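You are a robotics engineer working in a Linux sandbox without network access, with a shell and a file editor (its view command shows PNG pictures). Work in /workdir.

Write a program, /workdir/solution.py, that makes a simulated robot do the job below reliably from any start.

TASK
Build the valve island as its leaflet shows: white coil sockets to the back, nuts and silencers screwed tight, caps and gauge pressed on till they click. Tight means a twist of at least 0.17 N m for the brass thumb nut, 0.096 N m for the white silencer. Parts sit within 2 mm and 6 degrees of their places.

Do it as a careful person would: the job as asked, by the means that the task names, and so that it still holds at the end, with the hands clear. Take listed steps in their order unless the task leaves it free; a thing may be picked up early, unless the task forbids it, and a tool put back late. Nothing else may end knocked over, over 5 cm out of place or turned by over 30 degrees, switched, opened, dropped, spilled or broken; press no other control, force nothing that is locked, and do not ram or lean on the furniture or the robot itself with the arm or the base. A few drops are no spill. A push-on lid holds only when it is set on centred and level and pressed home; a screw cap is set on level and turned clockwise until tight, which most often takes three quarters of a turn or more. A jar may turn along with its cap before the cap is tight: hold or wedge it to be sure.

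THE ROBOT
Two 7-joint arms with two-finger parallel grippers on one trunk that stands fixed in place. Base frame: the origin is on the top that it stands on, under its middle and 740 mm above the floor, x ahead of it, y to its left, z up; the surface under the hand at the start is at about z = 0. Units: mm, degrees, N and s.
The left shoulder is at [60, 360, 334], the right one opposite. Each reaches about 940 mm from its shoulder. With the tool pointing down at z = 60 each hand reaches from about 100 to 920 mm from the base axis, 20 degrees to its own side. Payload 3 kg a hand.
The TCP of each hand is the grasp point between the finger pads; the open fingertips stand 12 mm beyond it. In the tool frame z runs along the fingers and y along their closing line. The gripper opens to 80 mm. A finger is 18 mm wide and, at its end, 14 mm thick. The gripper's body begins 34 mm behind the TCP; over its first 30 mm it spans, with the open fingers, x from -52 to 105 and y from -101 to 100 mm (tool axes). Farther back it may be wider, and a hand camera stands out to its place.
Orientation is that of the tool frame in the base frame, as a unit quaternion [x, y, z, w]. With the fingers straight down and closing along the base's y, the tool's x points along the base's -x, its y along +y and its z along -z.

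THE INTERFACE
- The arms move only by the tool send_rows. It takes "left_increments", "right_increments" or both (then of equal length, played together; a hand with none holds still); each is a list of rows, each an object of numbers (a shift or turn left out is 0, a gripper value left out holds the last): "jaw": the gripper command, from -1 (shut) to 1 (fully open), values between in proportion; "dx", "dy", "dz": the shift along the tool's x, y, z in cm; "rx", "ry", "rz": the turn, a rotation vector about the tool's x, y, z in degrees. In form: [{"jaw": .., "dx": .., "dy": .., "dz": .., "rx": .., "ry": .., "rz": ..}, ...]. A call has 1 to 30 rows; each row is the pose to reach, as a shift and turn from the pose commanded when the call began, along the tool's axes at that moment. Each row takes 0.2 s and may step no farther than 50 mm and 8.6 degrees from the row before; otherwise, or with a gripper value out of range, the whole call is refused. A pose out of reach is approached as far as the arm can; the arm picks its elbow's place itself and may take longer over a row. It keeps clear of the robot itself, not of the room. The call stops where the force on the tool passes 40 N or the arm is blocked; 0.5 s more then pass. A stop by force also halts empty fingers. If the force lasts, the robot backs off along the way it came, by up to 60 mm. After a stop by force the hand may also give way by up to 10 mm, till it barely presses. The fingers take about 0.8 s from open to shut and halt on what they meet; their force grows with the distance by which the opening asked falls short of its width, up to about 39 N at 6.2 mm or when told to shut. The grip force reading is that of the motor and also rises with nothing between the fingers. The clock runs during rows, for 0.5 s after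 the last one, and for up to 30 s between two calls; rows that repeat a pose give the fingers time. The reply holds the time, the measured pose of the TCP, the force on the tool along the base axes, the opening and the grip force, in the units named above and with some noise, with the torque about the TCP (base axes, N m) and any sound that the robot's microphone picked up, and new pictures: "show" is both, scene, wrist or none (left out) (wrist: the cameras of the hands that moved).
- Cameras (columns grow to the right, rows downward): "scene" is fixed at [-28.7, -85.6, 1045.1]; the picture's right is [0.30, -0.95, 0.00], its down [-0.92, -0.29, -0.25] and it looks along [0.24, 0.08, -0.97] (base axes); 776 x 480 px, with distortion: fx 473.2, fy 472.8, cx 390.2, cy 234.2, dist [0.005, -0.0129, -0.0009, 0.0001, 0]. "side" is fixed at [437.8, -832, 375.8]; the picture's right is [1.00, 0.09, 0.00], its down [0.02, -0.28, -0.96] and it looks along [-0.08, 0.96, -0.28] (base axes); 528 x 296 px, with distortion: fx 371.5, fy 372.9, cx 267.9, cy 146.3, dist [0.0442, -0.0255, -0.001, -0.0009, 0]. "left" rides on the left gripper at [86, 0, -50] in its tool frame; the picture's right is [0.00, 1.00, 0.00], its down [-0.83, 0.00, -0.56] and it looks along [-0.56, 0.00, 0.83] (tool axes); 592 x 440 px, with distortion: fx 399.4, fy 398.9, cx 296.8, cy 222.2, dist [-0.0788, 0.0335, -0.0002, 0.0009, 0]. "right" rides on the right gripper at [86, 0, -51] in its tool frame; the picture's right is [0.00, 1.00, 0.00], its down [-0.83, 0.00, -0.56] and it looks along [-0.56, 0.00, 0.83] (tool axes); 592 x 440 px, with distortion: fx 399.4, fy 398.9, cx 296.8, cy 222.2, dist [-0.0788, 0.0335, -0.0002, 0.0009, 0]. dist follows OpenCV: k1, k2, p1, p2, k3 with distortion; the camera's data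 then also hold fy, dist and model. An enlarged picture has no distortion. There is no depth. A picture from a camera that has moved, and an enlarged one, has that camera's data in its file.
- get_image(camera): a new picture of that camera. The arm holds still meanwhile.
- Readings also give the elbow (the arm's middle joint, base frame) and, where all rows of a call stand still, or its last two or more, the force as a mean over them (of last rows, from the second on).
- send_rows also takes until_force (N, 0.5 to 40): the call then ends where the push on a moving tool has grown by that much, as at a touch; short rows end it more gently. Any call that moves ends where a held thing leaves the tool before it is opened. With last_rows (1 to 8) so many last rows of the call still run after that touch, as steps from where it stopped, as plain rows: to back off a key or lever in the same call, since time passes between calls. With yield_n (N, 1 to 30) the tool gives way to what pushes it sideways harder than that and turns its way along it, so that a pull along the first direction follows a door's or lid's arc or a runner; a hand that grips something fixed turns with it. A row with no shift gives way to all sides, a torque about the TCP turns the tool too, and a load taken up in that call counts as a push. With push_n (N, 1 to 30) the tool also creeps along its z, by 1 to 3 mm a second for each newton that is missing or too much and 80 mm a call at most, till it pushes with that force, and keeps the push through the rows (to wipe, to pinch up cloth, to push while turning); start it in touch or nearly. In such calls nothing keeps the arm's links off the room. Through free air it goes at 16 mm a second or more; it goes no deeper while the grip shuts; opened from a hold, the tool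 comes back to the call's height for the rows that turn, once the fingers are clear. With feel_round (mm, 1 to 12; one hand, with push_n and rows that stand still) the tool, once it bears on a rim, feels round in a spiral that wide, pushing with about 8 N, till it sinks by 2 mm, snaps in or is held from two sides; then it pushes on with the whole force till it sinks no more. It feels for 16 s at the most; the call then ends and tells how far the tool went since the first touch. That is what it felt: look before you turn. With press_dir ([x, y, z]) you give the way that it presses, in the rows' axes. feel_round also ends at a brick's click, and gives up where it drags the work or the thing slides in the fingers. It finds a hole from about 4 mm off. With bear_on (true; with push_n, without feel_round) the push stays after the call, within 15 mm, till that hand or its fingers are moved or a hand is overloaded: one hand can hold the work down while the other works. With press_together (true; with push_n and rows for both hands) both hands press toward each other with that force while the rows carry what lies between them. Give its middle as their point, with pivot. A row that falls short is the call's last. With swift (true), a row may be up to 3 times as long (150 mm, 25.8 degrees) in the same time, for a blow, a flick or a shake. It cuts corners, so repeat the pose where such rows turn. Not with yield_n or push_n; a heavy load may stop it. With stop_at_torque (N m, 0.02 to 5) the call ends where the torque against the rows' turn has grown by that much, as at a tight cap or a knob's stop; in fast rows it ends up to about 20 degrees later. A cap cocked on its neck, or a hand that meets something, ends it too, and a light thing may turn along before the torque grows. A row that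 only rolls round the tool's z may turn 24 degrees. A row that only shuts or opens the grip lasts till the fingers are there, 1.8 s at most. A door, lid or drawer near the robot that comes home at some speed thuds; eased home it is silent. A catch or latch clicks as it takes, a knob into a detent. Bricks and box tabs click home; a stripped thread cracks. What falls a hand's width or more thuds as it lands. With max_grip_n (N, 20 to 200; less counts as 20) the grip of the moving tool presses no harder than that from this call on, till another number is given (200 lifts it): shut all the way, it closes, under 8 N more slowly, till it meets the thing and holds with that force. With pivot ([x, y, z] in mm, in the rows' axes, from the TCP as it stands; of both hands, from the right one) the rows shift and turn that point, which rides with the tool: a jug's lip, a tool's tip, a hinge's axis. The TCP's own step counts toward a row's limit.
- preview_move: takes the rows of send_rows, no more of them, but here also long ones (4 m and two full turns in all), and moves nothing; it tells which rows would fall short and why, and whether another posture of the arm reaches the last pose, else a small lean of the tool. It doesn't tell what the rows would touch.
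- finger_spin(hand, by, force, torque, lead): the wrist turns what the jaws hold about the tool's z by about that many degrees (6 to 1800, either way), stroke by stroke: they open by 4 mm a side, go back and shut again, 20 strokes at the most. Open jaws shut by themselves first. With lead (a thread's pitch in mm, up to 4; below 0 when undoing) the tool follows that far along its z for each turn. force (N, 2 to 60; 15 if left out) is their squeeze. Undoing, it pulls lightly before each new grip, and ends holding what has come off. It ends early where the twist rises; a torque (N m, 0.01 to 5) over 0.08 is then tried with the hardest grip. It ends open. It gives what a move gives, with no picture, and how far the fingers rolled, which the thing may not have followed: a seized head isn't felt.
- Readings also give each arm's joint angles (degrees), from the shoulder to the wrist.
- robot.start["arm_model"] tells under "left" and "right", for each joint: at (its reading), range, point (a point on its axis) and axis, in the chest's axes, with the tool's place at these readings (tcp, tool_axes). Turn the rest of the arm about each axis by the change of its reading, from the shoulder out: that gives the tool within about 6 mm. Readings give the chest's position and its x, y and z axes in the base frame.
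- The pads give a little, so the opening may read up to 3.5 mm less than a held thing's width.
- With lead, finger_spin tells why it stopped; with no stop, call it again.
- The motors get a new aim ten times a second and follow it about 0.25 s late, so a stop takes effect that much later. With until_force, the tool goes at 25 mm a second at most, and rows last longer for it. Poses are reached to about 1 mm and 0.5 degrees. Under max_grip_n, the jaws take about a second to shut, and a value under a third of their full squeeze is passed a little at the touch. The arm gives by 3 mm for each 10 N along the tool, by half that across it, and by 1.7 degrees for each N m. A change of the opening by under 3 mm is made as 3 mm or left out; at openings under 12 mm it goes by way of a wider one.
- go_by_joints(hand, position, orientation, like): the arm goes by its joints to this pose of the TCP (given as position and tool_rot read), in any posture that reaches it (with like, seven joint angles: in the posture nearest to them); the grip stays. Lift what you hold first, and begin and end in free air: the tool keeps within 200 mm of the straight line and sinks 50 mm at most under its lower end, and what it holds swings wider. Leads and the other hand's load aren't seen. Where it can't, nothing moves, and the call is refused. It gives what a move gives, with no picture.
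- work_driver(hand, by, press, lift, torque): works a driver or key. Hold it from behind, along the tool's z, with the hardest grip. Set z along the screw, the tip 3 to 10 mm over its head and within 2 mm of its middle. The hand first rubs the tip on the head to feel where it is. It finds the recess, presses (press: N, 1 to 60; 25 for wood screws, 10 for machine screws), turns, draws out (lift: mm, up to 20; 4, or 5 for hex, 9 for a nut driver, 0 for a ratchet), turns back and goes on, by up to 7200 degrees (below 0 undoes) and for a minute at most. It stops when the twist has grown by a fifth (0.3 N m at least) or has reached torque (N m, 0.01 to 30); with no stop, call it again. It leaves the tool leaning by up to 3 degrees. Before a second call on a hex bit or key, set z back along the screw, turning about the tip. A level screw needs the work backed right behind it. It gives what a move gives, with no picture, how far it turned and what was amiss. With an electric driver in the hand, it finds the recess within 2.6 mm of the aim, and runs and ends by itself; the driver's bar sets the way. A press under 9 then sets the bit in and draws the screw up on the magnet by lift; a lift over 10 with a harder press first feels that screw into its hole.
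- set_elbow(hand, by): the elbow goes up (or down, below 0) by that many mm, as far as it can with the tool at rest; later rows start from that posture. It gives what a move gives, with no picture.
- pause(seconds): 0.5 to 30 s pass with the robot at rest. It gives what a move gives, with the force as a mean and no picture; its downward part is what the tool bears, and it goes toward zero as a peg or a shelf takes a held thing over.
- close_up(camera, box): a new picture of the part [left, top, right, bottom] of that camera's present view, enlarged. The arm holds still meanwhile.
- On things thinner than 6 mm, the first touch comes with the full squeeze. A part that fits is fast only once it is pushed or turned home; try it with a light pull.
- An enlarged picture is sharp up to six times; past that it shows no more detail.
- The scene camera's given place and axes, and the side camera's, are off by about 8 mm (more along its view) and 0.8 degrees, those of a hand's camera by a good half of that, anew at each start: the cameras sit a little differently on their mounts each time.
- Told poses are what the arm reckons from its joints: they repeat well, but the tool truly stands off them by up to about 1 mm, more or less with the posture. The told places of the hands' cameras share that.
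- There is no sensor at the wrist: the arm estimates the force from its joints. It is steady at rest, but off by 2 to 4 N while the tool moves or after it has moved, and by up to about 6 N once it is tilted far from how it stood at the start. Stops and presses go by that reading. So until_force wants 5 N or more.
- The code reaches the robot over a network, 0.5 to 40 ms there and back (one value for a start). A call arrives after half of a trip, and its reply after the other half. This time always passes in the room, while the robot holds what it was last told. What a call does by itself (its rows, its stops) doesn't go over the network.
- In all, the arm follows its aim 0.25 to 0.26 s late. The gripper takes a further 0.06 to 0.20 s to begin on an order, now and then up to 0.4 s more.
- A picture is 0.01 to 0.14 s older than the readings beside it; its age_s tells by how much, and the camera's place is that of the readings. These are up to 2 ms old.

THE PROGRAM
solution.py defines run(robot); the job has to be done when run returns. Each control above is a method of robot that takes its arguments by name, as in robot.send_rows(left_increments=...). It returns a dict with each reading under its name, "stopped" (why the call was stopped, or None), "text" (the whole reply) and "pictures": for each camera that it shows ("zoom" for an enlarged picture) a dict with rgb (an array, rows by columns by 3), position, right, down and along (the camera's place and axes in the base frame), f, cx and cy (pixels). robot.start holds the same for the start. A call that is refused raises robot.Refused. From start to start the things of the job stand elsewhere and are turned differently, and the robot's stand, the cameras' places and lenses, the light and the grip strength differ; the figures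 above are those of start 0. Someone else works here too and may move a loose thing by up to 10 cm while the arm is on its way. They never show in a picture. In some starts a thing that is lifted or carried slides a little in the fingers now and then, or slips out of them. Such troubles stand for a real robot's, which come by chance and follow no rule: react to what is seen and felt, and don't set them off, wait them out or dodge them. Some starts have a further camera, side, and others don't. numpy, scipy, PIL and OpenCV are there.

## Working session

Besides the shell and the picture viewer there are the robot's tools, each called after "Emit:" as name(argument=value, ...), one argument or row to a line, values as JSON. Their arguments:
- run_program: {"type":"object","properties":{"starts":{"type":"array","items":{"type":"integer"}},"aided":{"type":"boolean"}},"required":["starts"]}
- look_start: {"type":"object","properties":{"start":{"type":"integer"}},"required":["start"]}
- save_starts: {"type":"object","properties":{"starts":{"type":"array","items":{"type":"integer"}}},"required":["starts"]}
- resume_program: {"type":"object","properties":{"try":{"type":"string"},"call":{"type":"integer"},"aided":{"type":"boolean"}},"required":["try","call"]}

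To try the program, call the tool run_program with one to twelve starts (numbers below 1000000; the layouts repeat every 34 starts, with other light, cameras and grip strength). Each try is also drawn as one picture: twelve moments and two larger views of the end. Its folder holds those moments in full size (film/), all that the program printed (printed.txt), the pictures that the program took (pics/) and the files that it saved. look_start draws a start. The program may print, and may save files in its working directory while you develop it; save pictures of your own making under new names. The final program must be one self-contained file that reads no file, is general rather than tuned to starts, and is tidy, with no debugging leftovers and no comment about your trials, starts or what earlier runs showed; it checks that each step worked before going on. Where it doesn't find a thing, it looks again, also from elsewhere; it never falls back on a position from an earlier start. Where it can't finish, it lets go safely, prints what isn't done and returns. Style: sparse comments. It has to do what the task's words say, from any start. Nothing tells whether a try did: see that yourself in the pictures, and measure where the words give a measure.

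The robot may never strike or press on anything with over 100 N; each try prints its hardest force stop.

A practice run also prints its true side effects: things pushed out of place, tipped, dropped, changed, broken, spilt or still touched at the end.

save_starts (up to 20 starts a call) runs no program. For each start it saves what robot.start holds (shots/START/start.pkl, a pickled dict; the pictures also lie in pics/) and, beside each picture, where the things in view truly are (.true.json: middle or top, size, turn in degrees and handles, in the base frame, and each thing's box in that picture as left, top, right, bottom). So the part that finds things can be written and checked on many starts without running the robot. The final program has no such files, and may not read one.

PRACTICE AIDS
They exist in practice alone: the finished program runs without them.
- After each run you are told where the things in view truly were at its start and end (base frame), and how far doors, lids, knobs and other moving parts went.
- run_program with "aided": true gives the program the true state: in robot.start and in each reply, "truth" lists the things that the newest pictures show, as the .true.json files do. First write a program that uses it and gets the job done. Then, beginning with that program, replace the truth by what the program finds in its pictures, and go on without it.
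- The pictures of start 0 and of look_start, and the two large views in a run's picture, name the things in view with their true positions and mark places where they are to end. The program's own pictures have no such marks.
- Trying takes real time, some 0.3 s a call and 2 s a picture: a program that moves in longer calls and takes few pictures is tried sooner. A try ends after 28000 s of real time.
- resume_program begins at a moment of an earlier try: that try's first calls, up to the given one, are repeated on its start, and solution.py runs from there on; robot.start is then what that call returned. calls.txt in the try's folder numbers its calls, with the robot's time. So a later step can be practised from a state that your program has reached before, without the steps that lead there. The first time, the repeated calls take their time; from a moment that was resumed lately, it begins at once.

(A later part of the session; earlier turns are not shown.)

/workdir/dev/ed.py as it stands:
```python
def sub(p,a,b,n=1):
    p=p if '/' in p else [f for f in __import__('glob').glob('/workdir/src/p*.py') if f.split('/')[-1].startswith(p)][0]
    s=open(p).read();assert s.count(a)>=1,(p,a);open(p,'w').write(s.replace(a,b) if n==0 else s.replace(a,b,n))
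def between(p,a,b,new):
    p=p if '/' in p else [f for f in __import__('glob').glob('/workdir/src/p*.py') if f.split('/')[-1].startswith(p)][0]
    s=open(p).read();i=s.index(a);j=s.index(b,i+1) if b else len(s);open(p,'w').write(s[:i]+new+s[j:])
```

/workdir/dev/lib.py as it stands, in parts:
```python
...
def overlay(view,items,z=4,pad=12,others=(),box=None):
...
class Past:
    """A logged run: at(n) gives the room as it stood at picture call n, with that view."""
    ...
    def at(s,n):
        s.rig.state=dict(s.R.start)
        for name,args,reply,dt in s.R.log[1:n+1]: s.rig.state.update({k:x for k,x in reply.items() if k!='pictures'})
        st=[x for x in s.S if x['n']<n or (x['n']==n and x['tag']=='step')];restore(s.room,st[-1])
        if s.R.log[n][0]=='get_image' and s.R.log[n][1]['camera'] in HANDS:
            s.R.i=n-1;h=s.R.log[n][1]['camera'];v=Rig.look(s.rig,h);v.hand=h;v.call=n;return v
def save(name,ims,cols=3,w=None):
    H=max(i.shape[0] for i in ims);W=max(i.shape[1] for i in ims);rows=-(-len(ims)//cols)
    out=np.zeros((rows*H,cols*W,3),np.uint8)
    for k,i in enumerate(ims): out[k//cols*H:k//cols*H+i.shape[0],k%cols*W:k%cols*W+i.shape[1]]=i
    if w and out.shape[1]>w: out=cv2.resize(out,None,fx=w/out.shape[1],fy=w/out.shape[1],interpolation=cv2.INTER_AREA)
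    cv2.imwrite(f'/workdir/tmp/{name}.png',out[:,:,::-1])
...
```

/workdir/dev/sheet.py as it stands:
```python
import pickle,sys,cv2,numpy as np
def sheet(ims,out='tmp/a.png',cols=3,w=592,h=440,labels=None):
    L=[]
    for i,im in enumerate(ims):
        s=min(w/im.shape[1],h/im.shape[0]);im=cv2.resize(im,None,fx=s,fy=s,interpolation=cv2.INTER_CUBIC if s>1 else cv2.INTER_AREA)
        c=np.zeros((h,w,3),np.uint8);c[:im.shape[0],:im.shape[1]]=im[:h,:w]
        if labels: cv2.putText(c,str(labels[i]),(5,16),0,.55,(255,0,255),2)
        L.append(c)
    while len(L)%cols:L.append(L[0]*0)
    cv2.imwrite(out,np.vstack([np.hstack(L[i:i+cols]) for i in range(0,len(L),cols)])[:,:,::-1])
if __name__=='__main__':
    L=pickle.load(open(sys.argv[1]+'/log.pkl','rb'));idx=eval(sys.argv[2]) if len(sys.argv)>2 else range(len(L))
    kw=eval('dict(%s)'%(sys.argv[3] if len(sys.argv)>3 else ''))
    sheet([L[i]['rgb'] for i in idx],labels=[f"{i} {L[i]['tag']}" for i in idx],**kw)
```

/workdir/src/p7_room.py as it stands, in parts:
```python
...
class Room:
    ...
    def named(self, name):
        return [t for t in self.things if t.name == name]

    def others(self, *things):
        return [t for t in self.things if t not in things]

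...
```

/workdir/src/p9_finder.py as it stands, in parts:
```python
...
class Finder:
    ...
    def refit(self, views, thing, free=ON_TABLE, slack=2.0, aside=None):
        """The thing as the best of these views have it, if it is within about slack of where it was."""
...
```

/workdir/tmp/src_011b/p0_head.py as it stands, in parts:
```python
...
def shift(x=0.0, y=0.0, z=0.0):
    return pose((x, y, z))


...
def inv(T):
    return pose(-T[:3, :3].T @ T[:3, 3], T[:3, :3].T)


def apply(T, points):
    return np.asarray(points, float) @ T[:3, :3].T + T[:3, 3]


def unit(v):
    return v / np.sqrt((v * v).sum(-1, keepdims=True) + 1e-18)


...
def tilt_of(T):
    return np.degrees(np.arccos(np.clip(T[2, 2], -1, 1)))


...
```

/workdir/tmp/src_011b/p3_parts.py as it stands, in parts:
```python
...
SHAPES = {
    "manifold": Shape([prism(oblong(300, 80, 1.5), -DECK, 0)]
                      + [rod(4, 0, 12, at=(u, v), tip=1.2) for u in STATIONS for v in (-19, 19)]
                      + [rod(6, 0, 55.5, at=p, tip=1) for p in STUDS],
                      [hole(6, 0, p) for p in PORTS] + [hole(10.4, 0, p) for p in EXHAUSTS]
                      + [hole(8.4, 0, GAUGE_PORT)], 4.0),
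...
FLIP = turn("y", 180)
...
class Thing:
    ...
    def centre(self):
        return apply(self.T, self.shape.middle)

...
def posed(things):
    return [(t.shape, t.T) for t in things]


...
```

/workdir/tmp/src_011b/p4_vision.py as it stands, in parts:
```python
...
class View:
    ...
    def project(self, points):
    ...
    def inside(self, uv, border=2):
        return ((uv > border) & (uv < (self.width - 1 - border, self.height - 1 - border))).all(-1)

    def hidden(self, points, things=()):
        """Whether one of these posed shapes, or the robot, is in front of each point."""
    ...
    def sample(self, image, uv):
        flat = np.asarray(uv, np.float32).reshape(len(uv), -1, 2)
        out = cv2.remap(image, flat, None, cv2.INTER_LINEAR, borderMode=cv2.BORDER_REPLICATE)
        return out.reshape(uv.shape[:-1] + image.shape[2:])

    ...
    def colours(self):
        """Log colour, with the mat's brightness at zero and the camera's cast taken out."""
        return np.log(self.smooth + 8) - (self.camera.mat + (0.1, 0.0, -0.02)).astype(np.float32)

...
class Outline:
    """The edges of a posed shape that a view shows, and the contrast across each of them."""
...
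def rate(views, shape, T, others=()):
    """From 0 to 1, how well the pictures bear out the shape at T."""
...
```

View /workdir/tmp/a.png

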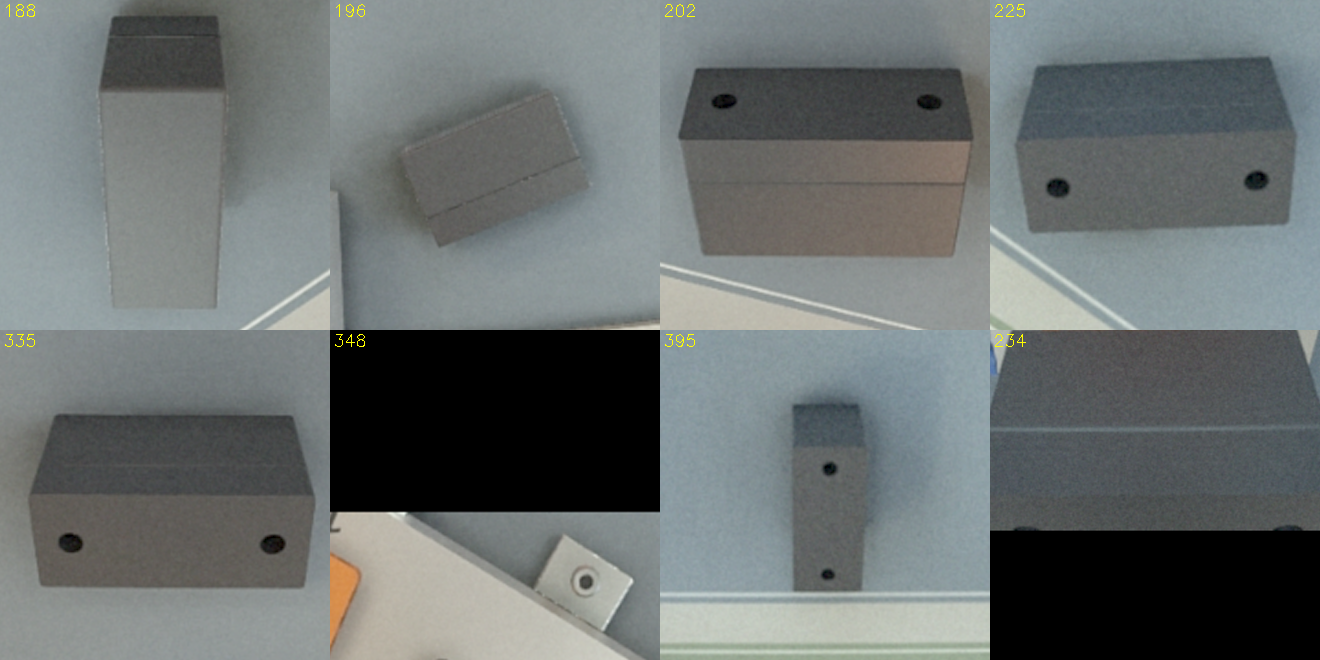

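```bash
cd /workdir; cat src/p2_shapes.py src/p4_vision.py
```

```text
# ---------------------------------------------------------------- shapes

def ring(diameter, count=24, start=0.0):
    a = np.radians(start + 360.0 * np.arange(count) / count)
    return diameter / 2 * np.c_[np.cos(a), np.sin(a)]


def oblong(width, depth, corner=0.0):
    signs = np.array([[1, 1], [-1, 1], [-1, -1], [1, -1]])
    half = np.array([width, depth]) / 2 - corner
    if not corner:
        return signs * half
    return np.vstack([s * (half + ring(2 * corner, 12)[:4]) for s in signs])


class Solid:
    """A convex piece: outlines stacked at their heights."""

    def __init__(self, layers, colour=None, at=(0, 0)):
        self.corners = np.vstack([np.c_[outline + at, np.full(len(outline), z)] for outline, z in layers])
        self.colour = colour
        self.hull = ConvexHull(self.corners)
        self.planes = np.unique(self.hull.equations.round(5), axis=0)

    def edges(self, spacing):
        """Rows of point, step to the next point, and the normals of the two faces that meet there."""
        rows, normals = [], self.hull.equations[:, :3]
        for i, neighbours in enumerate(self.hull.neighbors):
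            for k, j in enumerate(neighbours):
                if j > i and normals[i] @ normals[j] < 0.9995:
                    a, b = self.corners[np.delete(self.hull.simplices[i], k)]
                    n = max(1, round(np.linalg.norm(b - a) / spacing))
                    rows += [[a + (b - a) * (m + 0.5) / n, (b - a) / n, normals[i], normals[j]] for m in range(n)]
        return rows

    def skin(self, spacing):
        """Rows of point and normal, spread evenly over the faces."""
        a, b, c = self.corners[self.hull.simplices].transpose(1, 0, 2)
        area = np.cumsum(np.linalg.norm(np.cross(b - a, c - a), axis=1) / 2)
        n = np.arange(int(area[-1] / spacing ** 2) + 8) + 0.5
        face = np.searchsorted(area, n / len(n) * area[-1])
        r, s = np.sqrt(n * 0.7548777 % 1)[:, None], (n * 0.5698403 % 1)[:, None]
        return np.stack([a[face] * (1 - r) + b[face] * r * (1 - s) + c[face] * r * s,
                         self.hull.equations[face, :3]], 1)


def prism(outline, low, high, colour=None, at=(0, 0)):
    return Solid([(outline, low), (outline, high)], colour, at)


def rod(diameter, low, high, colour=None, at=(0, 0), foot=0.0, tip=0.0):
    """A cylinder, with its ends bevelled by foot and tip."""
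    layers = [(ring(diameter - 2 * foot), low), (ring(diameter), low + foot),
              (ring(diameter), high - tip), (ring(diameter - 2 * tip), high)]
    return Solid(layers, colour, at)


def hole(diameter, z, at=(0, 0), facing=1):
    """Edge rows of a dark round mark on a level face."""
    rim = np.c_[ring(diameter, 16), np.zeros(16)]
    return [[p + (*at, z), np.cross(UP, p) * np.pi / 8, facing * UP, facing * UP] for p in rim]


class Shape:
    """A thing made of solids and marks, with points along its edges and on its faces; faint is a tone
    whose edges hardly show, and rounding is the radius of its edges."""

    def __init__(self, solids, holes=(), spacing=2.0, faint="", rounding=0.0):
        self.solids, self.planes, self.rounding = solids, np.vstack([s.planes for s in solids]), rounding
        self.firsts = np.cumsum([0] + [len(s.planes) for s in solids[:-1]])
        groups = [(s.edges(spacing), s.colour) for s in solids] + [(h, "hole") for h in holes]
        edges = np.array([row for rows, _ in groups for row in rows])
        tones = np.array([TONES.index(colour) for rows, colour in groups for _ in rows])
        keep = self.depth(edges[:, 0] + 0.3 * unit(edges[:, 2] + edges[:, 3])) > 0
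        self.edges, self.edge_tones = edges[keep], tones[keep]
        self.edge_weights = np.array([0.25 if tone == faint else 1.0 for tone in TONES])[self.edge_tones]
        bend = (self.edges[:, 2] * self.edges[:, 3]).sum(1)
        self.inward = -self.edges[:, 2:].sum(1) / (1 + bend[:, None])
        end = abs(self.edges[:, 2:, 2]).max(1) > 0.99
        self.bevelled = end & (bend >= 0.5) & (bend < 0.8)
        self.sharp = (bend < 0.5) | self.bevelled | (self.edge_tones == TONES.index("hole"))
        skins = [s.skin(1.5 * spacing) for s in solids]
        skin = np.vstack(skins)
        tones = np.concatenate([np.full(len(k), TONES.index(s.colour)) for k, s in zip(skins, solids)])
        keep = self.depth(skin[:, 0] + 0.3 * skin[:, 1]) > 0
        for rows in holes:
            rim = np.array(rows)[:, 0]
            keep &= np.linalg.norm(skin[:, 0] - rim.mean(0), axis=1) > np.linalg.norm(rim[0] - rim.mean(0)) + 0.5
        self.skin, self.skin_tones = skin[keep], tones[keep]
        self.corners = np.vstack([s.corners for s in solids])
        self.middle = (self.corners.min(0) + self.corners.max(0)) / 2
        self.radius = np.linalg.norm(self.corners - self.middle, axis=1).max()
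        points = np.vstack([self.corners, self.edges[:, 0], self.skin[:, 0]])
        self.cloud = points[np.unique(np.floor(points / 3), axis=0, return_index=True)[1]]
        cell = max(self.radius / 4, 14)
        centres = (np.unique(np.floor(points / cell), axis=0) + 0.5) * cell
        self.cover = np.c_[centres, np.full(len(centres), 0.87 * cell)]

    def depth(self, points):
        """About the distance of each point from the shape; below zero inside."""
        return np.maximum.reduceat(points @ self.planes[:, :3].T + self.planes[:, 3], self.firsts, axis=-1).min(-1)

    def hides(self, points, eye):
        """Whether the shape lies between each point and the eye."""
        here = points @ self.planes[:, :3].T + self.planes[:, 3] + 0.15
        there = self.planes[:, :3] @ eye + self.planes[:, 3]
        t = here / (here - there + 1e-12)
        enter = np.maximum.reduceat(np.where(here > there, t, 0), self.firsts, axis=1)
        leave = np.minimum.reduceat(np.where(here < there, t, 1), self.firsts, axis=1)
        return (np.maximum(enter, 0) < np.minimum(leave, 1)).any(1)


class Balls:
    """Part of the robot, as far as it blocks the view."""

    def __init__(self, centres, radii):
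        self.centres, self.radii, self.cover = centres, radii, np.c_[centres, radii]

    def hides(self, points, eye):
        way, off = unit(points - eye), self.centres - eye
        along = way @ off.T
        return ((along > 0) & ((off * off).sum(1) - along ** 2 < self.radii ** 2)).any(1)


# ---------------------------------------------------------------- pictures

# Hue (degrees), its tolerance and the least saturation of each paint, in log colour.
PAINTS = {"orange": (62, 11, 0.5), "red": (35, 16, 0.42), "green": (172, 30, 0.24), "blue": (240, 25, 0.38),
          "brass": (74, 16, 0.42), "yellow": (82, 12, 0.6)}
CHROMA = np.array([[0.7071, -0.7071, 0], [0.4082, 0.4082, -0.8165]], np.float32)


class Camera:
    """What has been learnt about one camera: how its told pose follows from the tool's (mount and offset),
    what takes that to its true pose (fix), and the colour that it gives the mat."""

    def __init__(self, arm=None):
        self.arm, self.mount, self.offset, self.fix = arm, np.eye(4), np.zeros(3), np.eye(4)
        self.mat = np.log([86.0, 94.0, 95.0])


class View:
    def __init__(self, picture, camera, joints=None, screens=()):
        self.camera, self.joints, self.screens = camera, joints, list(screens)
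        self.rgb = picture["rgb"]
        self.height, self.width = self.rgb.shape[:2]
        axes = np.array([picture["right"], picture["down"], picture["along"]]).T
        self.told = pose(picture["position"], Rotation.from_matrix(axes).as_matrix())
        self.focal = np.array([picture["f"], picture.get("fy", picture["f"])])
        self.centre = np.array([picture["cx"], picture["cy"]])
        self.dist = np.array(picture.get("dist", np.zeros(5)), float)
        self.cache = {}
        self.locate()

    def locate(self, frame=None):
        if frame is None:
            frame = shift(*-self.camera.offset) @ self.told @ self.camera.fix
            if self.joints is not None:
                frame = self.camera.arm.bias(self.joints) @ frame
        self.frame, self.back, self.eye, self.cones = frame, inv(frame), frame[:3, 3], {}

    @property
    def tool(self):
        return self.frame @ inv(self.camera.mount @ self.camera.fix)

    def project(self, points):
        p = apply(self.back, points)
        xy = np.clip(p[..., :2] / np.maximum(p[..., 2:], 1.0), -2, 2)
        x, y = xy[..., 0], xy[..., 1]
        k1, k2, p1, p2, _ = self.dist
        r2 = x * x + y * y
        g = 1 + k1 * r2 + k2 * r2 * r2
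        xy = np.stack([x * g + 2 * p1 * x * y + p2 * (r2 + 2 * x * x),
                       y * g + 2 * p2 * x * y + p1 * (r2 + 2 * y * y)], -1)
        return xy * self.focal + self.centre

    def on_level(self, pixels, z):
        """Where the rays of these pixels meet the height z."""
        xy = (np.asarray(pixels, float).reshape(-1, 1, 2) - self.centre) / self.focal
        xy = cv2.undistortPoints(xy, np.eye(3), self.dist)[:, 0]
        rays = np.c_[xy, np.ones(len(xy))] @ self.frame[:3, :3].T
        return self.eye + rays * ((z - self.eye[2]) / np.minimum(rays[:, 2], -1e-3))[:, None]

    def inside(self, uv, border=2):
        return ((uv > border) & (uv < (self.width - 1 - border, self.height - 1 - border))).all(-1)

    def hidden(self, points, things=()):
        """Whether one of these posed shapes, or the robot, is in front of each point."""
        out = np.zeros(len(points), bool)
        if len(points):
            ways = unit(points - self.eye)
            axis = unit(ways.mean(0))
            spread = np.arccos(min(1.0, (ways @ axis).min()))
            for shape, T in [*things, *self.screens]:
                key = (id(shape), T.tobytes())
                if key not in self.cones:
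                    off = apply(T, shape.cover[:, :3]) - self.eye
                    size = np.arcsin(np.minimum(shape.cover[:, 3] / np.linalg.norm(off, axis=1), 1))
                    self.cones[key] = (unit(off) * 0.99999, np.where(size > 1.5, np.pi, size), inv(T))
                centres, sizes, back = self.cones[key]
                if (np.arccos(centres @ axis) < sizes + spread).any():
                    out |= shape.hides(apply(back, points), apply(back, self.eye))
        return out

    def sample(self, image, uv):
        flat = np.asarray(uv, np.float32).reshape(len(uv), -1, 2)
        out = cv2.remap(image, flat, None, cv2.INTER_LINEAR, borderMode=cv2.BORDER_REPLICATE)
        return out.reshape(uv.shape[:-1] + image.shape[2:])

    @property
    def smooth(self):
        if "smooth" not in self.cache:
            self.cache["smooth"] = cv2.GaussianBlur(self.rgb.astype(np.float32), (0, 0), 0.7)
        return self.cache["smooth"]

    @property
    def colours(self):
        """Log colour, with the mat's brightness at zero and the camera's cast taken out."""
        return np.log(self.smooth + 8) - (self.camera.mat + (0.1, 0.0, -0.02)).astype(np.float32)

    @property
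    def tones(self):
        """One plane for each tone: 100 where the pixel has it, less where sheen or shade could hide it."""
        if "tones" not in self.cache:
            colours = self.colours
            chroma, light = colours @ CHROMA.T, colours.mean(2)
            hue = np.degrees(np.arctan2(chroma[..., 1], chroma[..., 0]))
            strength = np.linalg.norm(chroma, axis=2)
            planes = {None: light < -99, "hole": light < -99, "black": (light < -0.12) & (strength < 0.24),
                      "white": (light > -0.05) & (strength < 0.3) & (chroma[..., 1] > -0.05)}
            for name, (middle, spread, least) in PAINTS.items():
                planes[name] = (abs(wrap(hue - middle)) < spread) & (strength > least)
            tones = np.uint8([100 * planes[t] for t in TONES])
            tones[TONES.index("black")][~planes["black"] & (light < 0.25) & (strength < 0.2)] = 70
            for name, (middle, spread, least) in PAINTS.items():
                shaded = (light < -0.3) & (abs(wrap(hue - middle)) < 1.5 * spread) & (strength > 0.55 * least)
                tones[TONES.index(name)][shaded & ~planes[name]] = 80
            self.cache["tones"] = tones
        return self.cache["tones"]

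    @property
    def ridges(self):
        """One plane for each of eight normals: up to 255 where a sharp edge stands out of grain and shading."""
        if "ridges" not in self.cache:
            x, y = np.meshgrid(*[np.arange(-7.0, 8.0)] * 2)
            image, planes = self.rgb @ np.vstack([np.full(3, 1 / 3), CHROMA]).T.astype(np.float32), []
            for angle in np.arange(8) * np.pi / 8:
                across, along = x * np.cos(angle) + y * np.sin(angle), y * np.cos(angle) - x * np.sin(angle)
                kernels = [across * np.exp(-0.5 * ((across / s) ** 2 + (along / 2) ** 2)) for s in (1.0, 3.0)]
                fine, broad = (np.sqrt(cv2.filter2D(image, -1, k / (k * across).sum()) ** 2 @ np.ones(3, np.float32))
                               for k in kernels)
                step = np.maximum(fine - 0.8 * broad, 0) ** 2
                floor = (1.5 * np.quantile(fine[::4, ::4], 0.3) + 0.004 * image[..., 0]) ** 2
                planes.append(255 * step / (step + floor))
            self.cache["ridges"] = np.uint8(planes)
        return self.cache["ridges"]

    def lookup(self, planes, which, uv):
        x, y = np.clip(np.rint(uv), 0, (self.width - 1, self.height - 1)).astype(int).T
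        return planes[which, y, x].T

    def has_tone(self, uv, tones):
        return self.lookup(self.tones, tones, uv) == 100


def lit(shape, T, points):
    """A weight that is small near the foot of a thing, where it stands in its own shade."""
    heights = shape.corners @ T[2, :3] + T[2, 3]
    return np.clip((points[:, 2] - heights.min()) / min(0.7 * np.ptp(heights), 18), 0.2, 1)


def ridge_of(normals):
    return np.rint(np.arctan2(normals[:, 1], normals[:, 0]) * 8 / np.pi).astype(int) % 8


class Outline:
    """The edges of a posed shape that a view shows, and the contrast across each of them."""

    def __init__(self, view, shape, T, others=(), reach=4.0, step=0.5):
        self.step, self.slack = step, max(1.0, 0.5 * view.focal[0] / np.linalg.norm(view.eye - T[:3, 3]))
        e = shape.edges
        front = np.einsum("nki,ni->nk", e[:, 2:], unit(apply(inv(T), view.eye) - e[:, 0]))
        rim = (front[:, 0] > 0) != (front[:, 1] > 0)
        pick = np.flatnonzero(rim | (shape.sharp & (front.min(1) > 0.12)))
        points = apply(T, e[pick, 0])
        keep = view.inside(view.project(points), 3)
        keep[keep] = ~view.hidden(points[keep], [(shape, T), *others])
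        self.share = keep.mean() if len(keep) else 0.0
        pick = pick[keep]
        self.count, self.rim, self.tones = len(pick), rim[pick], shape.edge_tones[pick]
        grazed = unit(np.einsum("nk,nki->ni", np.where(self.rim[:, None], abs(front[pick, ::-1]), 1), e[pick, 2:]))
        self.own = e[pick, 0] + shape.rounding * (shape.inward[pick] + grazed)
        self.points = apply(T, self.own)
        self.uv = view.project(self.points)
        self.plain = np.where(self.rim, 1.0, np.where(shape.bevelled[pick], 0.15, 0.6))
        if not self.count:
            return
        along = view.project(self.points + e[pick, 1] @ T[:3, :3].T) - self.uv
        length = np.linalg.norm(along, axis=1)
        self.weight = np.minimum(length, 6.0) / 3 * lit(shape, T, self.points) * shape.edge_weights[pick]
        along = unit(along)
        self.normal = along[:, ::-1] * (1, -1)
        slope = np.stack([view.project(self.points + 0.1 * a) - self.uv for a in np.eye(3)], 2) * 10
        pull = np.einsum("nk,nki->ni", self.normal, slope)
        marks = self.tones == TONES.index("hole")
        out = np.where(marks[:, None], np.cross(e[pick, 1], UP), e[pick, 2] + e[pick, 3]) @ T[:3, :3].T
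        sign = np.where((pull * out).sum(1) < 0, -1.0, 1.0)[:, None]
        self.normal, self.pull = self.normal * sign, pull * sign
        n = int(max(reach, 2.5 * self.slack * (reach > 0)) / self.step) + 2
        offsets = np.arange(-n, n + 1) * self.step
        line = self.uv[:, None] + offsets[:, None] * self.normal[:, None]
        aside = (along * np.minimum(length / 3, 2.0)[:, None])[:, None]
        colour = sum(view.sample(view.smooth, line + k * aside) for k in (-1, 0, 1)) / 3
        change = colour[:, 2:] - colour[:, :-2]
        grey = change.mean(2)
        self.offsets = offsets[1:-1]
        self.slope = np.sqrt(grey ** 2 + 4 * ((change - grey[..., None]) ** 2).mean(2))
        painted = self.rim & (self.tones >= TONES.index("orange"))
        inner = view.has_tone(line[:, 1:-1] - 2 * self.normal[:, None], self.tones)
        outer = view.has_tone(line[:, 1:-1] + 2.5 * self.normal[:, None], self.tones)
        trust = np.where(painted[:, None], np.where(inner, np.where(outer, 0.5, 1.0), 0.25), 1.0)
        darker = self.rim & (self.tones == TONES.index("black"))
        trust = np.where(darker[:, None] & (grey < 0), 0.4, trust)
        self.merit = trust * view.lookup(view.ridges, ridge_of(self.normal), line[:, 1:-1]) / 255

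    def peaks(self, spread):
        """For each edge point the offset of the likeliest edge in the picture, and its merit."""
        s = self.slope
        top = (s[:, 1:-1] >= s[:, :-2]) & (s[:, 1:-1] > s[:, 2:])
        merit = self.merit[:, 1:-1] * top
        k = np.argmax(merit ** 2 * np.exp(-0.5 * (self.offsets[1:-1] / spread) ** 2), 1)
        rows = np.arange(self.count)
        a, b, c = s[rows, k], s[rows, k + 1], s[rows, k + 2]
        between = np.clip(0.5 * (a - c) / np.minimum(a - 2 * b + c, -1e-6), -0.5, 0.5)
        return self.offsets[k + 1] + between * self.step, merit[rows, k]

    def agreement(self):
        """How much of the outline is borne out, on the whole and on its weakest side."""
        if self.count < 8:
            return 0.0
        offset, merit = self.peaks(1.5 * self.slack)
        near = np.exp(-0.5 * (offset / self.slack) ** 2) * np.minimum(merit / 0.6, 1)
        weight = self.weight * self.plain
        mean, a = near @ weight / weight.sum(), np.arange(8) * np.pi / 4
        sides = (self.normal @ [np.cos(a), np.sin(a)]).clip(0) ** 2 * weight[:, None]
        spare = 0.02 * weight.sum()
        return float(0.6 * mean + 0.4 * ((near @ sides + spare * mean) / (sides.sum(0) + spare)).min())


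ON_TABLE = (30, 30, 0.01, 0.01, 0.01, 30)


def fit(views, shape, T, others=(), free=ON_TABLE, axes=np.eye(3), spreads=(4, 3, 2, 1.5, 1, 1), riders=(),
        pivot=None):
    """Moves T until the shape's edges lie on the pictures' edges; free is how far each of the three
    shifts and three turns about the given axes may plausibly go. Riders are posed shapes that move along."""
    pivot, moved = shape.middle if pivot is None else pivot, np.zeros(6)
    basis, start = pose(apply(T, pivot), axes), T
    stiffness = np.diag(1 / np.array(free, float) ** 2)
    for spread in spreads:
        rows, misses, weights = [], [], []
        group = [(shape, T)] + [(s, T @ inv(start) @ S) for s, S in riders]
        for view, member in itertools.product(views, group):
            o = Outline(view, *member, [*others, *(g for g in group if g is not member)], 2 * spread)
            if o.count >= 6:
                offset, merit = o.peaks(spread)
                arm = o.points - apply(T, pivot)
                rows.append(np.c_[o.pull @ axes, np.radians(np.cross(arm, o.pull)) @ axes])
                misses.append(offset)
                weights.append(o.weight * merit ** 2)
        if not rows:
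            break
        J, miss, weight = np.vstack(rows), np.concatenate(misses), np.concatenate(weights)
        step = np.zeros(6)
        for _ in range(4):
            w = weight / (1 + ((miss - J @ step) / (0.5 * spread)) ** 2) ** 2
            step = np.linalg.solve(J.T @ (J * w[:, None]) + stiffness, J.T @ (w * miss) - stiffness @ moved)
        moved += step
        T = basis @ twist(moved) @ inv(basis) @ start
    return T


def coat(view, shape, T, others=()):
    """Pixels, tones and weights of the painted faces in view; each tone counts about alike."""
    points = apply(T, shape.skin[:, 0])
    facing = (shape.skin[:, 1] @ T[:3, :3].T * unit(view.eye - points)).sum(1)
    uv = view.project(points)
    keep = (facing > 0.2) & (shape.skin_tones > 0) & view.inside(uv)
    keep[keep] = ~view.hidden(points[keep], [(shape, T), *others])
    tones, area = shape.skin_tones[keep], (facing * lit(shape, T, points))[keep]
    total = np.bincount(tones, area)
    weight = area * (np.minimum(total / max(total.sum(), 1e-6), 0.3) / np.maximum(total, 1e-6))[tones]
    return uv[keep], tones, weight / max(weight.sum(), 1e-6)


def tone_fill(view, shape, T, others=()):
    uv, tones, weight = coat(view, shape, T, others)
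    return view.lookup(view.tones, tones, uv) @ weight / 100 if len(uv) else 1.0


def best_slide(view, shape, T, slides, blur, others=()):
    """The merit and the pose of the shape after the best of these shifts, taking edges up to blur mm off."""
    middle = apply(T, shape.middle)
    size = int(2 * blur * view.focal[0] / np.linalg.norm(view.eye - middle)) | 1
    if size not in view.cache:
        view.cache[size] = np.array([cv2.blur(cv2.dilate(p, np.ones((size, size))), (3, 3)) for p in view.ridges])
    o, (uv, tones, weight) = Outline(view, shape, T, others, 0.0), coat(view, shape, T, others)
    if o.count < 12:
        return 0.0, T
    moves = (view.project(middle + slides) - view.project(middle))[None]
    edges = o.weight @ view.lookup(view.cache[size], ridge_of(o.normal), o.uv[:, None] + moves) / o.weight.sum() / 255
    few = slice(None, None, len(uv) // 60 + 1)
    fill = weight[few] @ view.lookup(view.tones, tones[few], uv[few, None] + moves) / 100 / weight[few].sum() \
        if len(uv) else 1.0
    merit = edges * (0.2 + 0.8 * fill)
    return merit.max(), shift(*slides[np.argmax(merit)]) @ T


def rate(views, shape, T, others=()):
    """From 0 to 1, how well the pictures bear out the shape at T."""
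    total, weights, most = 0.0, 1e-6, 0.0
    for view in views:
        o = Outline(view, shape, T, others, 3.0)
        if o.count >= 12:
            painted = o.rim & (o.tones >= TONES.index("orange"))
            spill = view.has_tone(o.uv[painted] + 4 * o.normal[painted], o.tones[painted]).sum() / (o.rim.sum() + 1)
            weight = o.weight.sum() * o.share
            total += weight * o.agreement() * (0.2 + 0.8 * tone_fill(view, shape, T, others)) * (1 - spill)
            weights += weight
            most = max(most, o.share)
    return total / weights * min(1.0, most / 0.4)
```

```bash
cd /workdir; cat src/p5_find.py
```

```text
# ---------------------------------------------------------------- finding things

SURE, LIKELY = 0.58, 0.42


def plan_view(view, frame, xs, ys):
    """The picture as seen square-on in the frame's xy plane, rows along ys, and where it is valid."""
    x, y = np.meshgrid(xs, ys)
    uv = view.project(apply(frame, np.stack([x, y, 0 * x], -1)))
    return view.sample(view.smooth, uv), view.inside(uv)


def spot_manifold(view, level):
    """How well the twelve port dots are found at that level in one picture, and the island's frame."""
    xs, ys = np.arange(-650.0, 350.0), np.arange(130.0, 480.0)
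    base = shift(z=level) @ turn("z", -90)
    flat, valid = plan_view(view, base, xs, ys)
    grey = np.log(flat.mean(2) + 8)
    dark = cv2.morphologyEx(grey, cv2.MORPH_BLACKHAT, cv2.getStructuringElement(cv2.MORPH_ELLIPSE, (13, 13)))
    dark = (dark * valid).astype(np.float32)
    best = (0.0, None)
    for angle in np.arange(-21.0, 22.0, 3.0):
        pattern = np.zeros((91, 151), np.float32)
        for x, y, _ in apply(turn("z", angle), np.c_[PORTS, np.zeros(12)]):
            cv2.circle(pattern, (round(16 * (75 + x)), round(16 * (45 + y))), 44, 1.0, -1, shift=4)
        pattern = cv2.GaussianBlur(pattern, (0, 0), 1.3)
        match = cv2.matchTemplate(dark, pattern, cv2.TM_CCOEFF_NORMED)
        match *= cv2.matchTemplate(dark, pattern / pattern.sum(), cv2.TM_CCORR) > 0.08
        _, score, _, (col, row) = cv2.minMaxLoc(match)
        if score > best[0]:
            best = (score, base @ shift(xs[col + 75], ys[row + 45]) @ turn("z", angle))
    return best


def patches(view, tone, size, z):
    """Pixels in the middle of patches of that tone and about that size, and how clear each is."""
    key = (tone, size)
    if key not in view.cache:
        plane = np.float32(view.tones[TONES.index(tone)] == 100)
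        colours = view.colours
        if tone == "black":
            feature = plane * (np.clip(-colours.mean(2), 0, 1) + np.clip(4 * (colours @ (1, 0, -1) + 0.1), 0, 0.5))
        elif tone == "white":
            feature = np.clip(colours.mean(2), -0.5, 1)
        else:
            feature = plane
        reach = (view.eye[2] - z) / max(-view.frame[2, 2], 0.5)
        sigma = 0.3 * size * view.focal[0] / reach
        near, wide = (cv2.GaussianBlur(np.float32(feature), (0, 0), s) for s in (sigma, 2 * sigma))
        peak = near - (1.0 if tone == "white" else 0.5) * wide
        top = (peak == cv2.dilate(peak, np.ones((int(3 * sigma) | 1,) * 2))) & (peak > 0.1)
        rows, cols = np.nonzero(top & (cv2.blur(plane, (int(2 * sigma) | 1,) * 2) > 0.35))
        view.cache[key] = np.c_[cols, rows], peak[rows, cols] * (2.0 if tone == "white" else 1.0)
    return view.cache[key]


def best_views(views, point, others, count=3):
    """The views that show that point best."""
    merits = []
    for view in views:
        off = view.eye - point
        if off[2] > 0.45 * np.linalg.norm(off) and view.inside(view.project(point), 4):
            near = point + np.array([[0, 0, 0], [12, 0, 0], [-12, 0, 0], [0, 12, 0], [0, -12, 0]])
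            clear = (view.inside(view.project(near)) & ~view.hidden(near, others)).mean()
            merits.append((clear ** 2 * off[2] / (off @ off), view))
    return [view for merit, view in sorted(merits, key=lambda m: -m[0])[:count] if merit > 0]


def attitudes(name, fallen):
    """The orientations to try for a part."""
    kind = KINDS[name]
    rests = [np.eye(4)] + (kind.fallen if fallen else [])
    if name == "silencer" and not fallen:
        rests = kind.fallen[:1]
    out = []
    for rest in rests:
        standing = abs(rest[2, 2]) > 0.99
        span = kind.period if standing or name == "block" else 360
        out += [turn("z", yaw) @ rest for yaw in range(0, span, 15)]
    return out


def match_patch(views, view, pixel, name, level, others, fallen):
    """The best pose for a part that lies on that level and shows some of itself at that pixel of the view."""
    shape, guesses = SHAPES[name], []
    reach = min(shape.radius, 26)
    slides = np.array([(x, y, 0) for x in np.arange(-26, 27, 2.0) for y in np.arange(-26, 27, 2.0)
                       if np.hypot(x, y) <= reach])
    for R in attitudes(name, fallen):
        T = resting(shape, R, level)
        middle = apply(T, shape.skin[shape.skin_tones > 0, 0].mean(0))
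        T = shift(*(view.on_level(pixel, middle[2] + 5)[0] - middle)[:2]) @ T
        guesses.append(best_slide(view, shape, T, slides, 1.4))
    guesses.sort(key=lambda g: -g[0])
    best = None
    for merit, T in guesses[:6 if fallen else 4]:
        if merit < max(0.3, 0.8 * guesses[0][0]) or (best and best.score > SURE):
            break
        scale = max(1.0, view.focal[0] / np.linalg.norm(view.eye - T[:3, 3]))
        T = fit([view], shape, T, others, spreads=np.geomspace(2.5 * scale, 1.2, 4))
        if rate([view], shape, T, others) > 0.25:
            T = fit(views, shape, T, others, spreads=(2.5, 1.5, 1))
            score = rate(views, shape, T, others)
            if best is None or score > best.score:
                best = Thing(name, T, score)
    return best


def overlap(a, b, by=3):
    """Whether two things would take up the same room."""
    apart = np.linalg.norm(a.centre - b.centre)
    if apart > a.shape.radius + b.shape.radius:
        return False
    return apart < 12 or b.shape.depth(apply(inv(b.T) @ a.T, a.shape.cloud)).min() < -by


def seeds_for(views, name, known, level, where):
    """Patches that may be a part of that name, as point, view and pixel; the likeliest first."""
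    others, seeds, ranks = posed(known), [], []
    height = level + min(1.2 * SHAPES[name].middle[2], 25)
    for tone, size in KINDS[name].patches.items():
        mine, strengths = [], []
        for view in views:
            pixels, strength = patches(view, tone, size, height)
            if len(pixels):
                points = view.on_level(pixels, height)
                keep = view.inside(pixels, 5) & where(points) & (unit(view.eye - points)[:, 2] > 0.5)
                keep[keep] = ~view.hidden(points[keep], others)
                mine += [(p, view, px) for p, px in zip(points[keep], pixels[keep])]
                strengths += list(strength[keep])
        # A true patch shows in every view of its place.
        points, votes, chances = np.array([s[0] for s in mine]), np.zeros(len(mine)), np.zeros(len(mine))
        for view in views if mine else ():
            shown = view.inside(view.project(points), 15) & (unit(view.eye - points)[:, 2] > 0.55)
            shown[shown] = ~view.hidden(points[shown], others)
            near = np.linalg.norm(points[:, None] - points, axis=2) < 16
            vote = (near * np.array([s[1] is view for s in mine]) * strengths).max(1)
            votes, chances = votes + vote, chances + (shown | (vote > 0))
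        seeds += mine
        ranks += [vote / (chance + 0.3) * unit(s[1].eye - s[0])[2] for vote, chance, s in zip(votes, chances, mine)]
    return [seeds[i] for i in np.argsort(ranks)[::-1]]


def candidates(views, name, known, level, where, fallen=False, enough=1):
    """Places where a part of that name may lie on that level, the best first; where tests points."""
    others, found, tried = posed(known), [], []
    for point, view, pixel in seeds_for(views, name, known, level, where):
        sure = [t for t in found if t.score > SURE]
        if len(sure) >= enough or len(tried) >= 45:
            break
        if any(t.shape.depth(apply(inv(t.T), point)) < 8 for t in sure) \
                or sum(np.linalg.norm(p - point) < 16 for p in tried) >= 2:
            continue
        tried.append(point)
        thing = match_patch(best_views(views, point, others), view, pixel, name, level, others, fallen)
        if thing and thing.score > 0.25 and not any(overlap(thing, t, 7 if fallen and t.loose else 3)
                                                    for t in known if t.name != "fittings"):
            found.append(thing)
    kept = []
    for thing in sorted(found, key=lambda t: -t.score):
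        if not any(overlap(thing, t) for t in kept):
            kept.append(thing)
    return kept


def find_drilled(views, name, known, level, where):
    """A grey bar or block on that level, by the two dark holes farthest apart in its top."""
    shape, others, guesses = SHAPES[name], posed(known), []
    top, span = level + shape.corners[:, 2].max(), {"bar": 176.0, "holder": 120.6}[name]
    for view in views:
        light = view.colours.mean(2)
        size = int(14 * view.focal[0] / (view.eye[2] - top)) | 1
        dark = cv2.morphologyEx(light, cv2.MORPH_BLACKHAT, np.ones((size, size)))
        dark = cv2.GaussianBlur(dark, (0, 0), size / 8)
        rows, cols = np.nonzero((dark == cv2.dilate(dark, np.ones((size, size)))) & (dark > 0.17))
        if len(rows) < 2:
            continue
        dots = view.on_level(np.c_[cols, rows], top)
        keep = where(dots) & (unit(view.eye - dots)[:, 2] > 0.5)
        keep[keep] = ~view.hidden(dots[keep], others)
        dots, depths = dots[keep], dark[rows, cols][keep]
        for i, j in zip(*np.nonzero(np.triu(abs(np.linalg.norm(dots[:, None] - dots, axis=2) - span) < 4))):
            way = dots[j] - dots[i]
            between = view.project(dots[i] + np.r_[0.1:0.35:6j, 0.65:0.9:6j][:, None] * way)
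            between = view.sample(view.colours, between)
            if between.mean(1).min() > -0.2 and np.linalg.norm(between @ CHROMA.T, axis=1).max() < 0.35:
                T = shift(*(dots[i] + way / 2)[:2], level) @ turn("z", np.degrees(np.arctan2(way[1], way[0])))
                guesses.append((min(depths[i], depths[j]) - 0.6 * between.mean(1).std(), view, T))
    best = Thing(name, None, 0.0)
    for _, view, T in sorted(guesses, key=lambda g: -g[0])[:40]:
        T = fit([view], shape, T, others, spreads=(2, 1))
        if best.score < SURE and rate([view], shape, T, others) > 0.4:
            seeing = best_views(views, apply(T, shape.middle) + 12 * UP, others)
            T = fit(seeing, shape, T, others, spreads=(3, 2, 1))
            best = max(best, Thing(name, T, rate(seeing, shape, T, others)), key=lambda t: t.score)
    return [best] if best.score > LIKELY else []


def find_leaflet(views, island, lefts):
    """A leaflet standing behind the island, with its left end somewhere in that range."""
    rim = np.array([(u, 5, 9) for u in np.linspace(-200, 200, 17)]
                   + [(u, 0.5 * r, 0.866 * r) for u in (-203, 203) for r in (30, 60, 90, 120)])
    mat = np.array([(u, -6, 0) for u in np.linspace(-200, 200, 17)]
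                   + [(u, v, 0) for u in (-217, 217) for v in (0, 5, 10, 15)])
    guesses = np.array([island @ shift(u + 210, v, -DECK) @ turn("z", yaw) for u in np.arange(*lefts, 6.0)
                        for v in range(120, 280, 5) for yaw in (-6, -4, -2, 0, 2, 4, 6)])
    points = np.einsum("nij,pj->npi", guesses[:, :3, :3], np.vstack([rim, mat])) + guesses[:, None, :3, 3]
    total = np.zeros(len(guesses))
    for view in views:
        uv = view.project(points)
        light, seen = np.clip(view.sample(view.colours.mean(2), uv), 0, 0.6), view.inside(uv)
        total += ((light[:, :len(rim)] - light[:, len(rim):]) * seen[:, :len(rim)] * seen[:, len(rim):]).sum(1)
    T = fit(views, SHAPES["leaflet"], guesses[np.argmax(total)], spreads=(3, 2, 1))
    return Thing("leaflet", T, total.max())


def find_strangers(views, island, known):
    """Whatever stands on the neighbour's mat, as round posts."""
    xs, ys = np.arange(424.0, 640.0, 2), np.arange(-100.0, 200.0, 2)
    frame = island @ shift(z=12 - DECK)
    points = apply(frame, np.stack([*np.meshgrid(xs, ys), np.zeros((len(ys), len(xs)))], -1))
    odd, seen = np.zeros(points.shape[:2]), np.zeros(points.shape[:2])
    for view in views:
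        uv = view.project(points)
        valid = view.inside(uv) & (unit(view.eye - points)[..., 2] > 0.65)
        valid[valid] = ~view.hidden(points[valid], posed(known))
        if valid.sum() > 2000:
            colours = view.sample(view.colours, uv)
            off = colours - np.median(colours[valid], axis=0)
            differs = (np.linalg.norm(off @ CHROMA.T, axis=2) > 0.1) | (abs(off.mean(2) + 0.15) > 0.45)
            odd, seen = odd + valid * differs, seen + valid
    taken = cv2.morphologyEx((odd > 0.6 * seen).astype(np.uint8), cv2.MORPH_CLOSE, np.ones((5, 5)))
    depth, posts = 2 * cv2.distanceTransform(np.pad(taken, 1), cv2.DIST_L2, 5)[1:-1, 1:-1], []
    while depth.max() > 11:
        _, radius, _, (col, row) = cv2.minMaxLoc(depth)
        posts.append(rod(2 * radius + 2, -DECK, 2, at=(xs[col], ys[row])))
        cv2.circle(depth, (col, row), int(radius / 2) + 2, 0, -1)
    return [Thing("strangers", island, shape=Shape(posts, (), 3.0))] if posts else []
```

```bash
cd /workdir/dev; cat > t113.py <<'EOF'
from lib import *
P=Past('011_start49');v=P.at(348);print(v.call,v.hand,v.eye)
st=[x for x in P.S if x['n']>=348][0];T=[t[1] for t in st['things'] if t[0]=='block'][0];print(T)
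o=Outline(v,SHAPES['block'],T,posed(P.room.things));print(o.share,o.count,rate([v],SHAPES['block'],T,posed(P.room.things)))
save('a',[overlay(v,[(SHAPES['block'],T)],z=1.5,box=(0,0,592,440))],1)
EOF
rm -f ../tmp/a.png; timeout 200 python3 t113.py
```

```text
348 right [235.53 169.31 212.24]
[[  1.    -0.     0.   237.12]
 [  0.    -0.    -1.   177.25]
 [  0.     1.    -0.    25.97]
 [  0.     0.     0.     1.  ]]
0.3888888888888889 21 0.838808917935721
```

View /workdir/tmp/a.png

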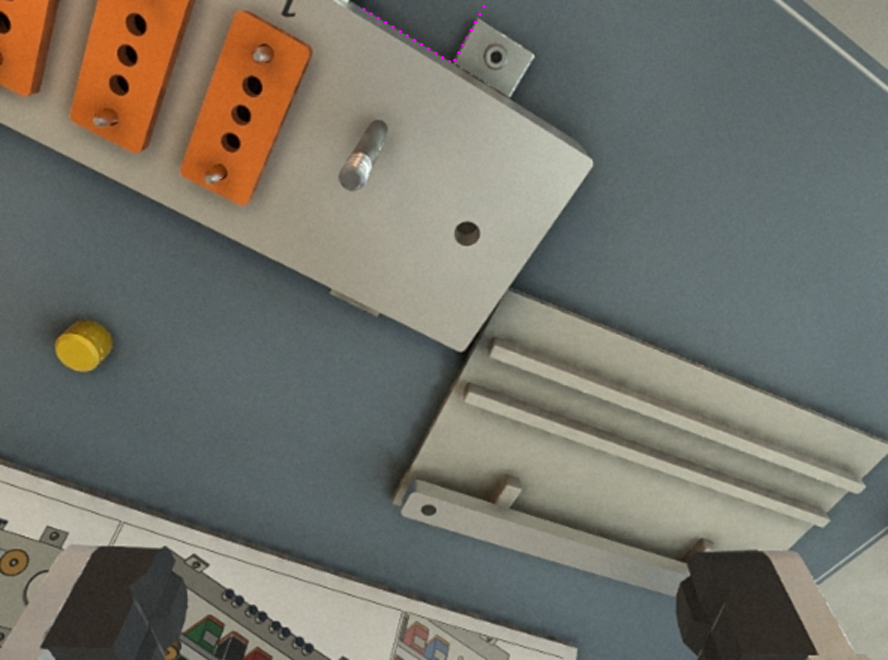

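```bash
cd /workdir/dev; cat > e5.py <<'EOF'
from ed import *
sub('p2','''        self.solids, self.planes, self.rounding = solids, np.vstack([s.planes for s in solids]), rounding
''','''        self.solids, self.planes, self.rounding = solids, np.vstack([s.planes for s in solids]), rounding
        self.holes = [np.array(rows) for rows in holes]
''')
sub('p2','''        for rows in holes:
            rim = np.array(rows)[:, 0]
''','''        for rim in (rows[:, 0] for rows in self.holes):
''')
sub('p4','''def best_slide(''','''def hole_credit(view, shape, T, others=()):
    """A credit for each of the shape's holes that shows dark in this view, a debit for each that fails to."""
    credit, light = 0.0, view.colours.mean(2)
    for rows in shape.holes:
        rim, normal = apply(T, rows[:, 0]), T[:3, :3] @ rows[0, 2]
        middle = rim.mean(0)
        if normal @ unit(view.eye - middle) > 0.3 and view.inside(view.project(middle), 8) \\
                and not view.hidden(middle[None] + normal, [(shape, T), *others])[0]:
            inner, outer = (view.sample(light, view.project(middle + k * (rim - middle))) for k in (0.4, 1.6))
            credit += np.clip(np.median(outer) - np.quantile(inner, 0.3) - 0.15, -0.15, 0.15)
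    return credit


def best_slide(''')
EOF
python3 e5.py; cat > t114.py <<'EOF'
"""Twin test on confirm views."""
from lib import *
import collections
G=collections.defaultdict(list)
for run in sys.argv[1:]:
    P=Past(run);L=[l.split() for l in open(f'/workdir/runs/{run}/dbg.txt')];name=None
    for l in L:
        if len(l)>2 and l[1]=='plan': name=l[-1];at=np.array([float(x) for x in re.findall(r'-?\d+\.',' '.join(l))[:3]])
        if len(l)>2 and l[1]=='confirm' and name in('block','coil','cap','nut'):
            v=P.at(int(l[0]));room=P.room;t=min(room.named(name),key=lambda t:np.linalg.norm(t.centre-at))
            if t.centre[2]>40: continue
            a=P.F.refit([v],t,slack=3.);m=shift(*t.shape.middle*(0,0,1));b=P.F.refit([v],Thing(name,a.T@m@FLIP@inv(m)),slack=3.,aside=t)
            o=posed(room.others(t));G[name].append((int(run[-2:]),int(l[0]),tilt_of(t.T),a.score,b.score,hole_credit(v,t.shape,a.T,o),hole_credit(v,t.shape,b.T,o)))
for k,x in G.items():
    x=np.array(x);d=x[:,3]+x[:,5]-x[:,4]-x[:,6];print(k,len(x),np.percentile(d,[0,5,25,50,75,100]));print(x[(d<.05)|(x[:,2]>20)])
EOF
timeout 560 python3 t114.py 011_start49 011_start39 011_start42 011_start44 011_start45 011_start47 011_start48 011_start53 011_start55 011_start56 011_start57 011_start58
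```

```text
cap 39 [0.27 0.28 0.35 0.39 0.43 0.55]
[]
block 19 [-0.54 -0.43  0.26  0.28  0.32  0.39]
[[ 49.   202.    90.     0.74   0.81   0.     0.3 ]
 [ 49.   225.     0.     0.34   0.58   0.     0.3 ]
 [ 49.   335.     0.     0.45   0.57   0.     0.3 ]
 [ 45.   505.    90.     0.74   0.7    0.    -0.28]]
coil 47 [-0.07 -0.03  0.02  0.04  0.07  0.13]
[[  49.   1383.      0.      0.76    0.74    0.15    0.15]
 [  49.   1402.      0.      0.8     0.78    0.15    0.15]
 [  39.   1095.      0.      0.56    0.54    0.15    0.15]
 [  39.   1134.      0.      0.72    0.72    0.15    0.15]
 [  39.   1162.      0.      0.76    0.73    0.15    0.15]
 [  42.   1213.      0.      0.71    0.69    0.15    0.15]
 [  42.   1270.      0.      0.78    0.76    0.15    0.15]
 [  44.    973.      0.      0.68    0.64    0.15    0.15]
 [  44.    992.      0.      0.58    0.61    0.15    0.15]
 [  44.   1011.      0.      0.55    0.56    0.15    0.15]
 [  45.   1054.      0.      0.65    0.63    0.15    0.15]
 [  47.    612.      0.      0.65    0.6     0.15    0.15]
 [  47.    634.      0.      0.69    0.66    0.15    0.15]
 [  47.    655.      0.      0.77    0.76    0.15    0.15]
 [  48.    734.      0.      0.85    0.8     0.15    0.15]
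 [  48.    756.      0.      0.56    0.56    0.15    0.15]
 [  53.    881.      0.      0.65    0.63    0.15    0.15]
 [  53.    909.      0.      0.66    0.65    0.15    0.15]
 [  53.    936.      0.      0.76    0.74    0.15    0.15]
 [  53.    954.     90.      0.67    0.58    0.      0.  ]
 [  53.    972.     90.      0.74    0.72    0.15    0.15]
 [  53.    998.     90.      0.69    0.67    0.      0.  ]
 [  55.    965.      0.      0.66    0.67    0.15    0.15]
 [  56.    811.      0.      0.73    0.69    0.15    0.15]
 [  56.    886.     90.      0.66    0.63    0.15    0.15]
 [  56.    914.     90.      0.75    0.7     0.15    0.15]
 [  56.    940.     90.      0.63    0.7     0.15    0.15]
 [  56.    966.     90.      0.8     0.72    0.15    0.15]
 [  56.    985.      0.      0.34    0.38   -0.05   -0.06]
 [  58.   1110.      0.      0.75    0.71    0.15    0.15]
 [  58.   1149.      0.      0.71    0.69    0.15    0.15]]
nut 28 [0.38 0.4  0.44 0.51 0.59 0.67]
[]
```

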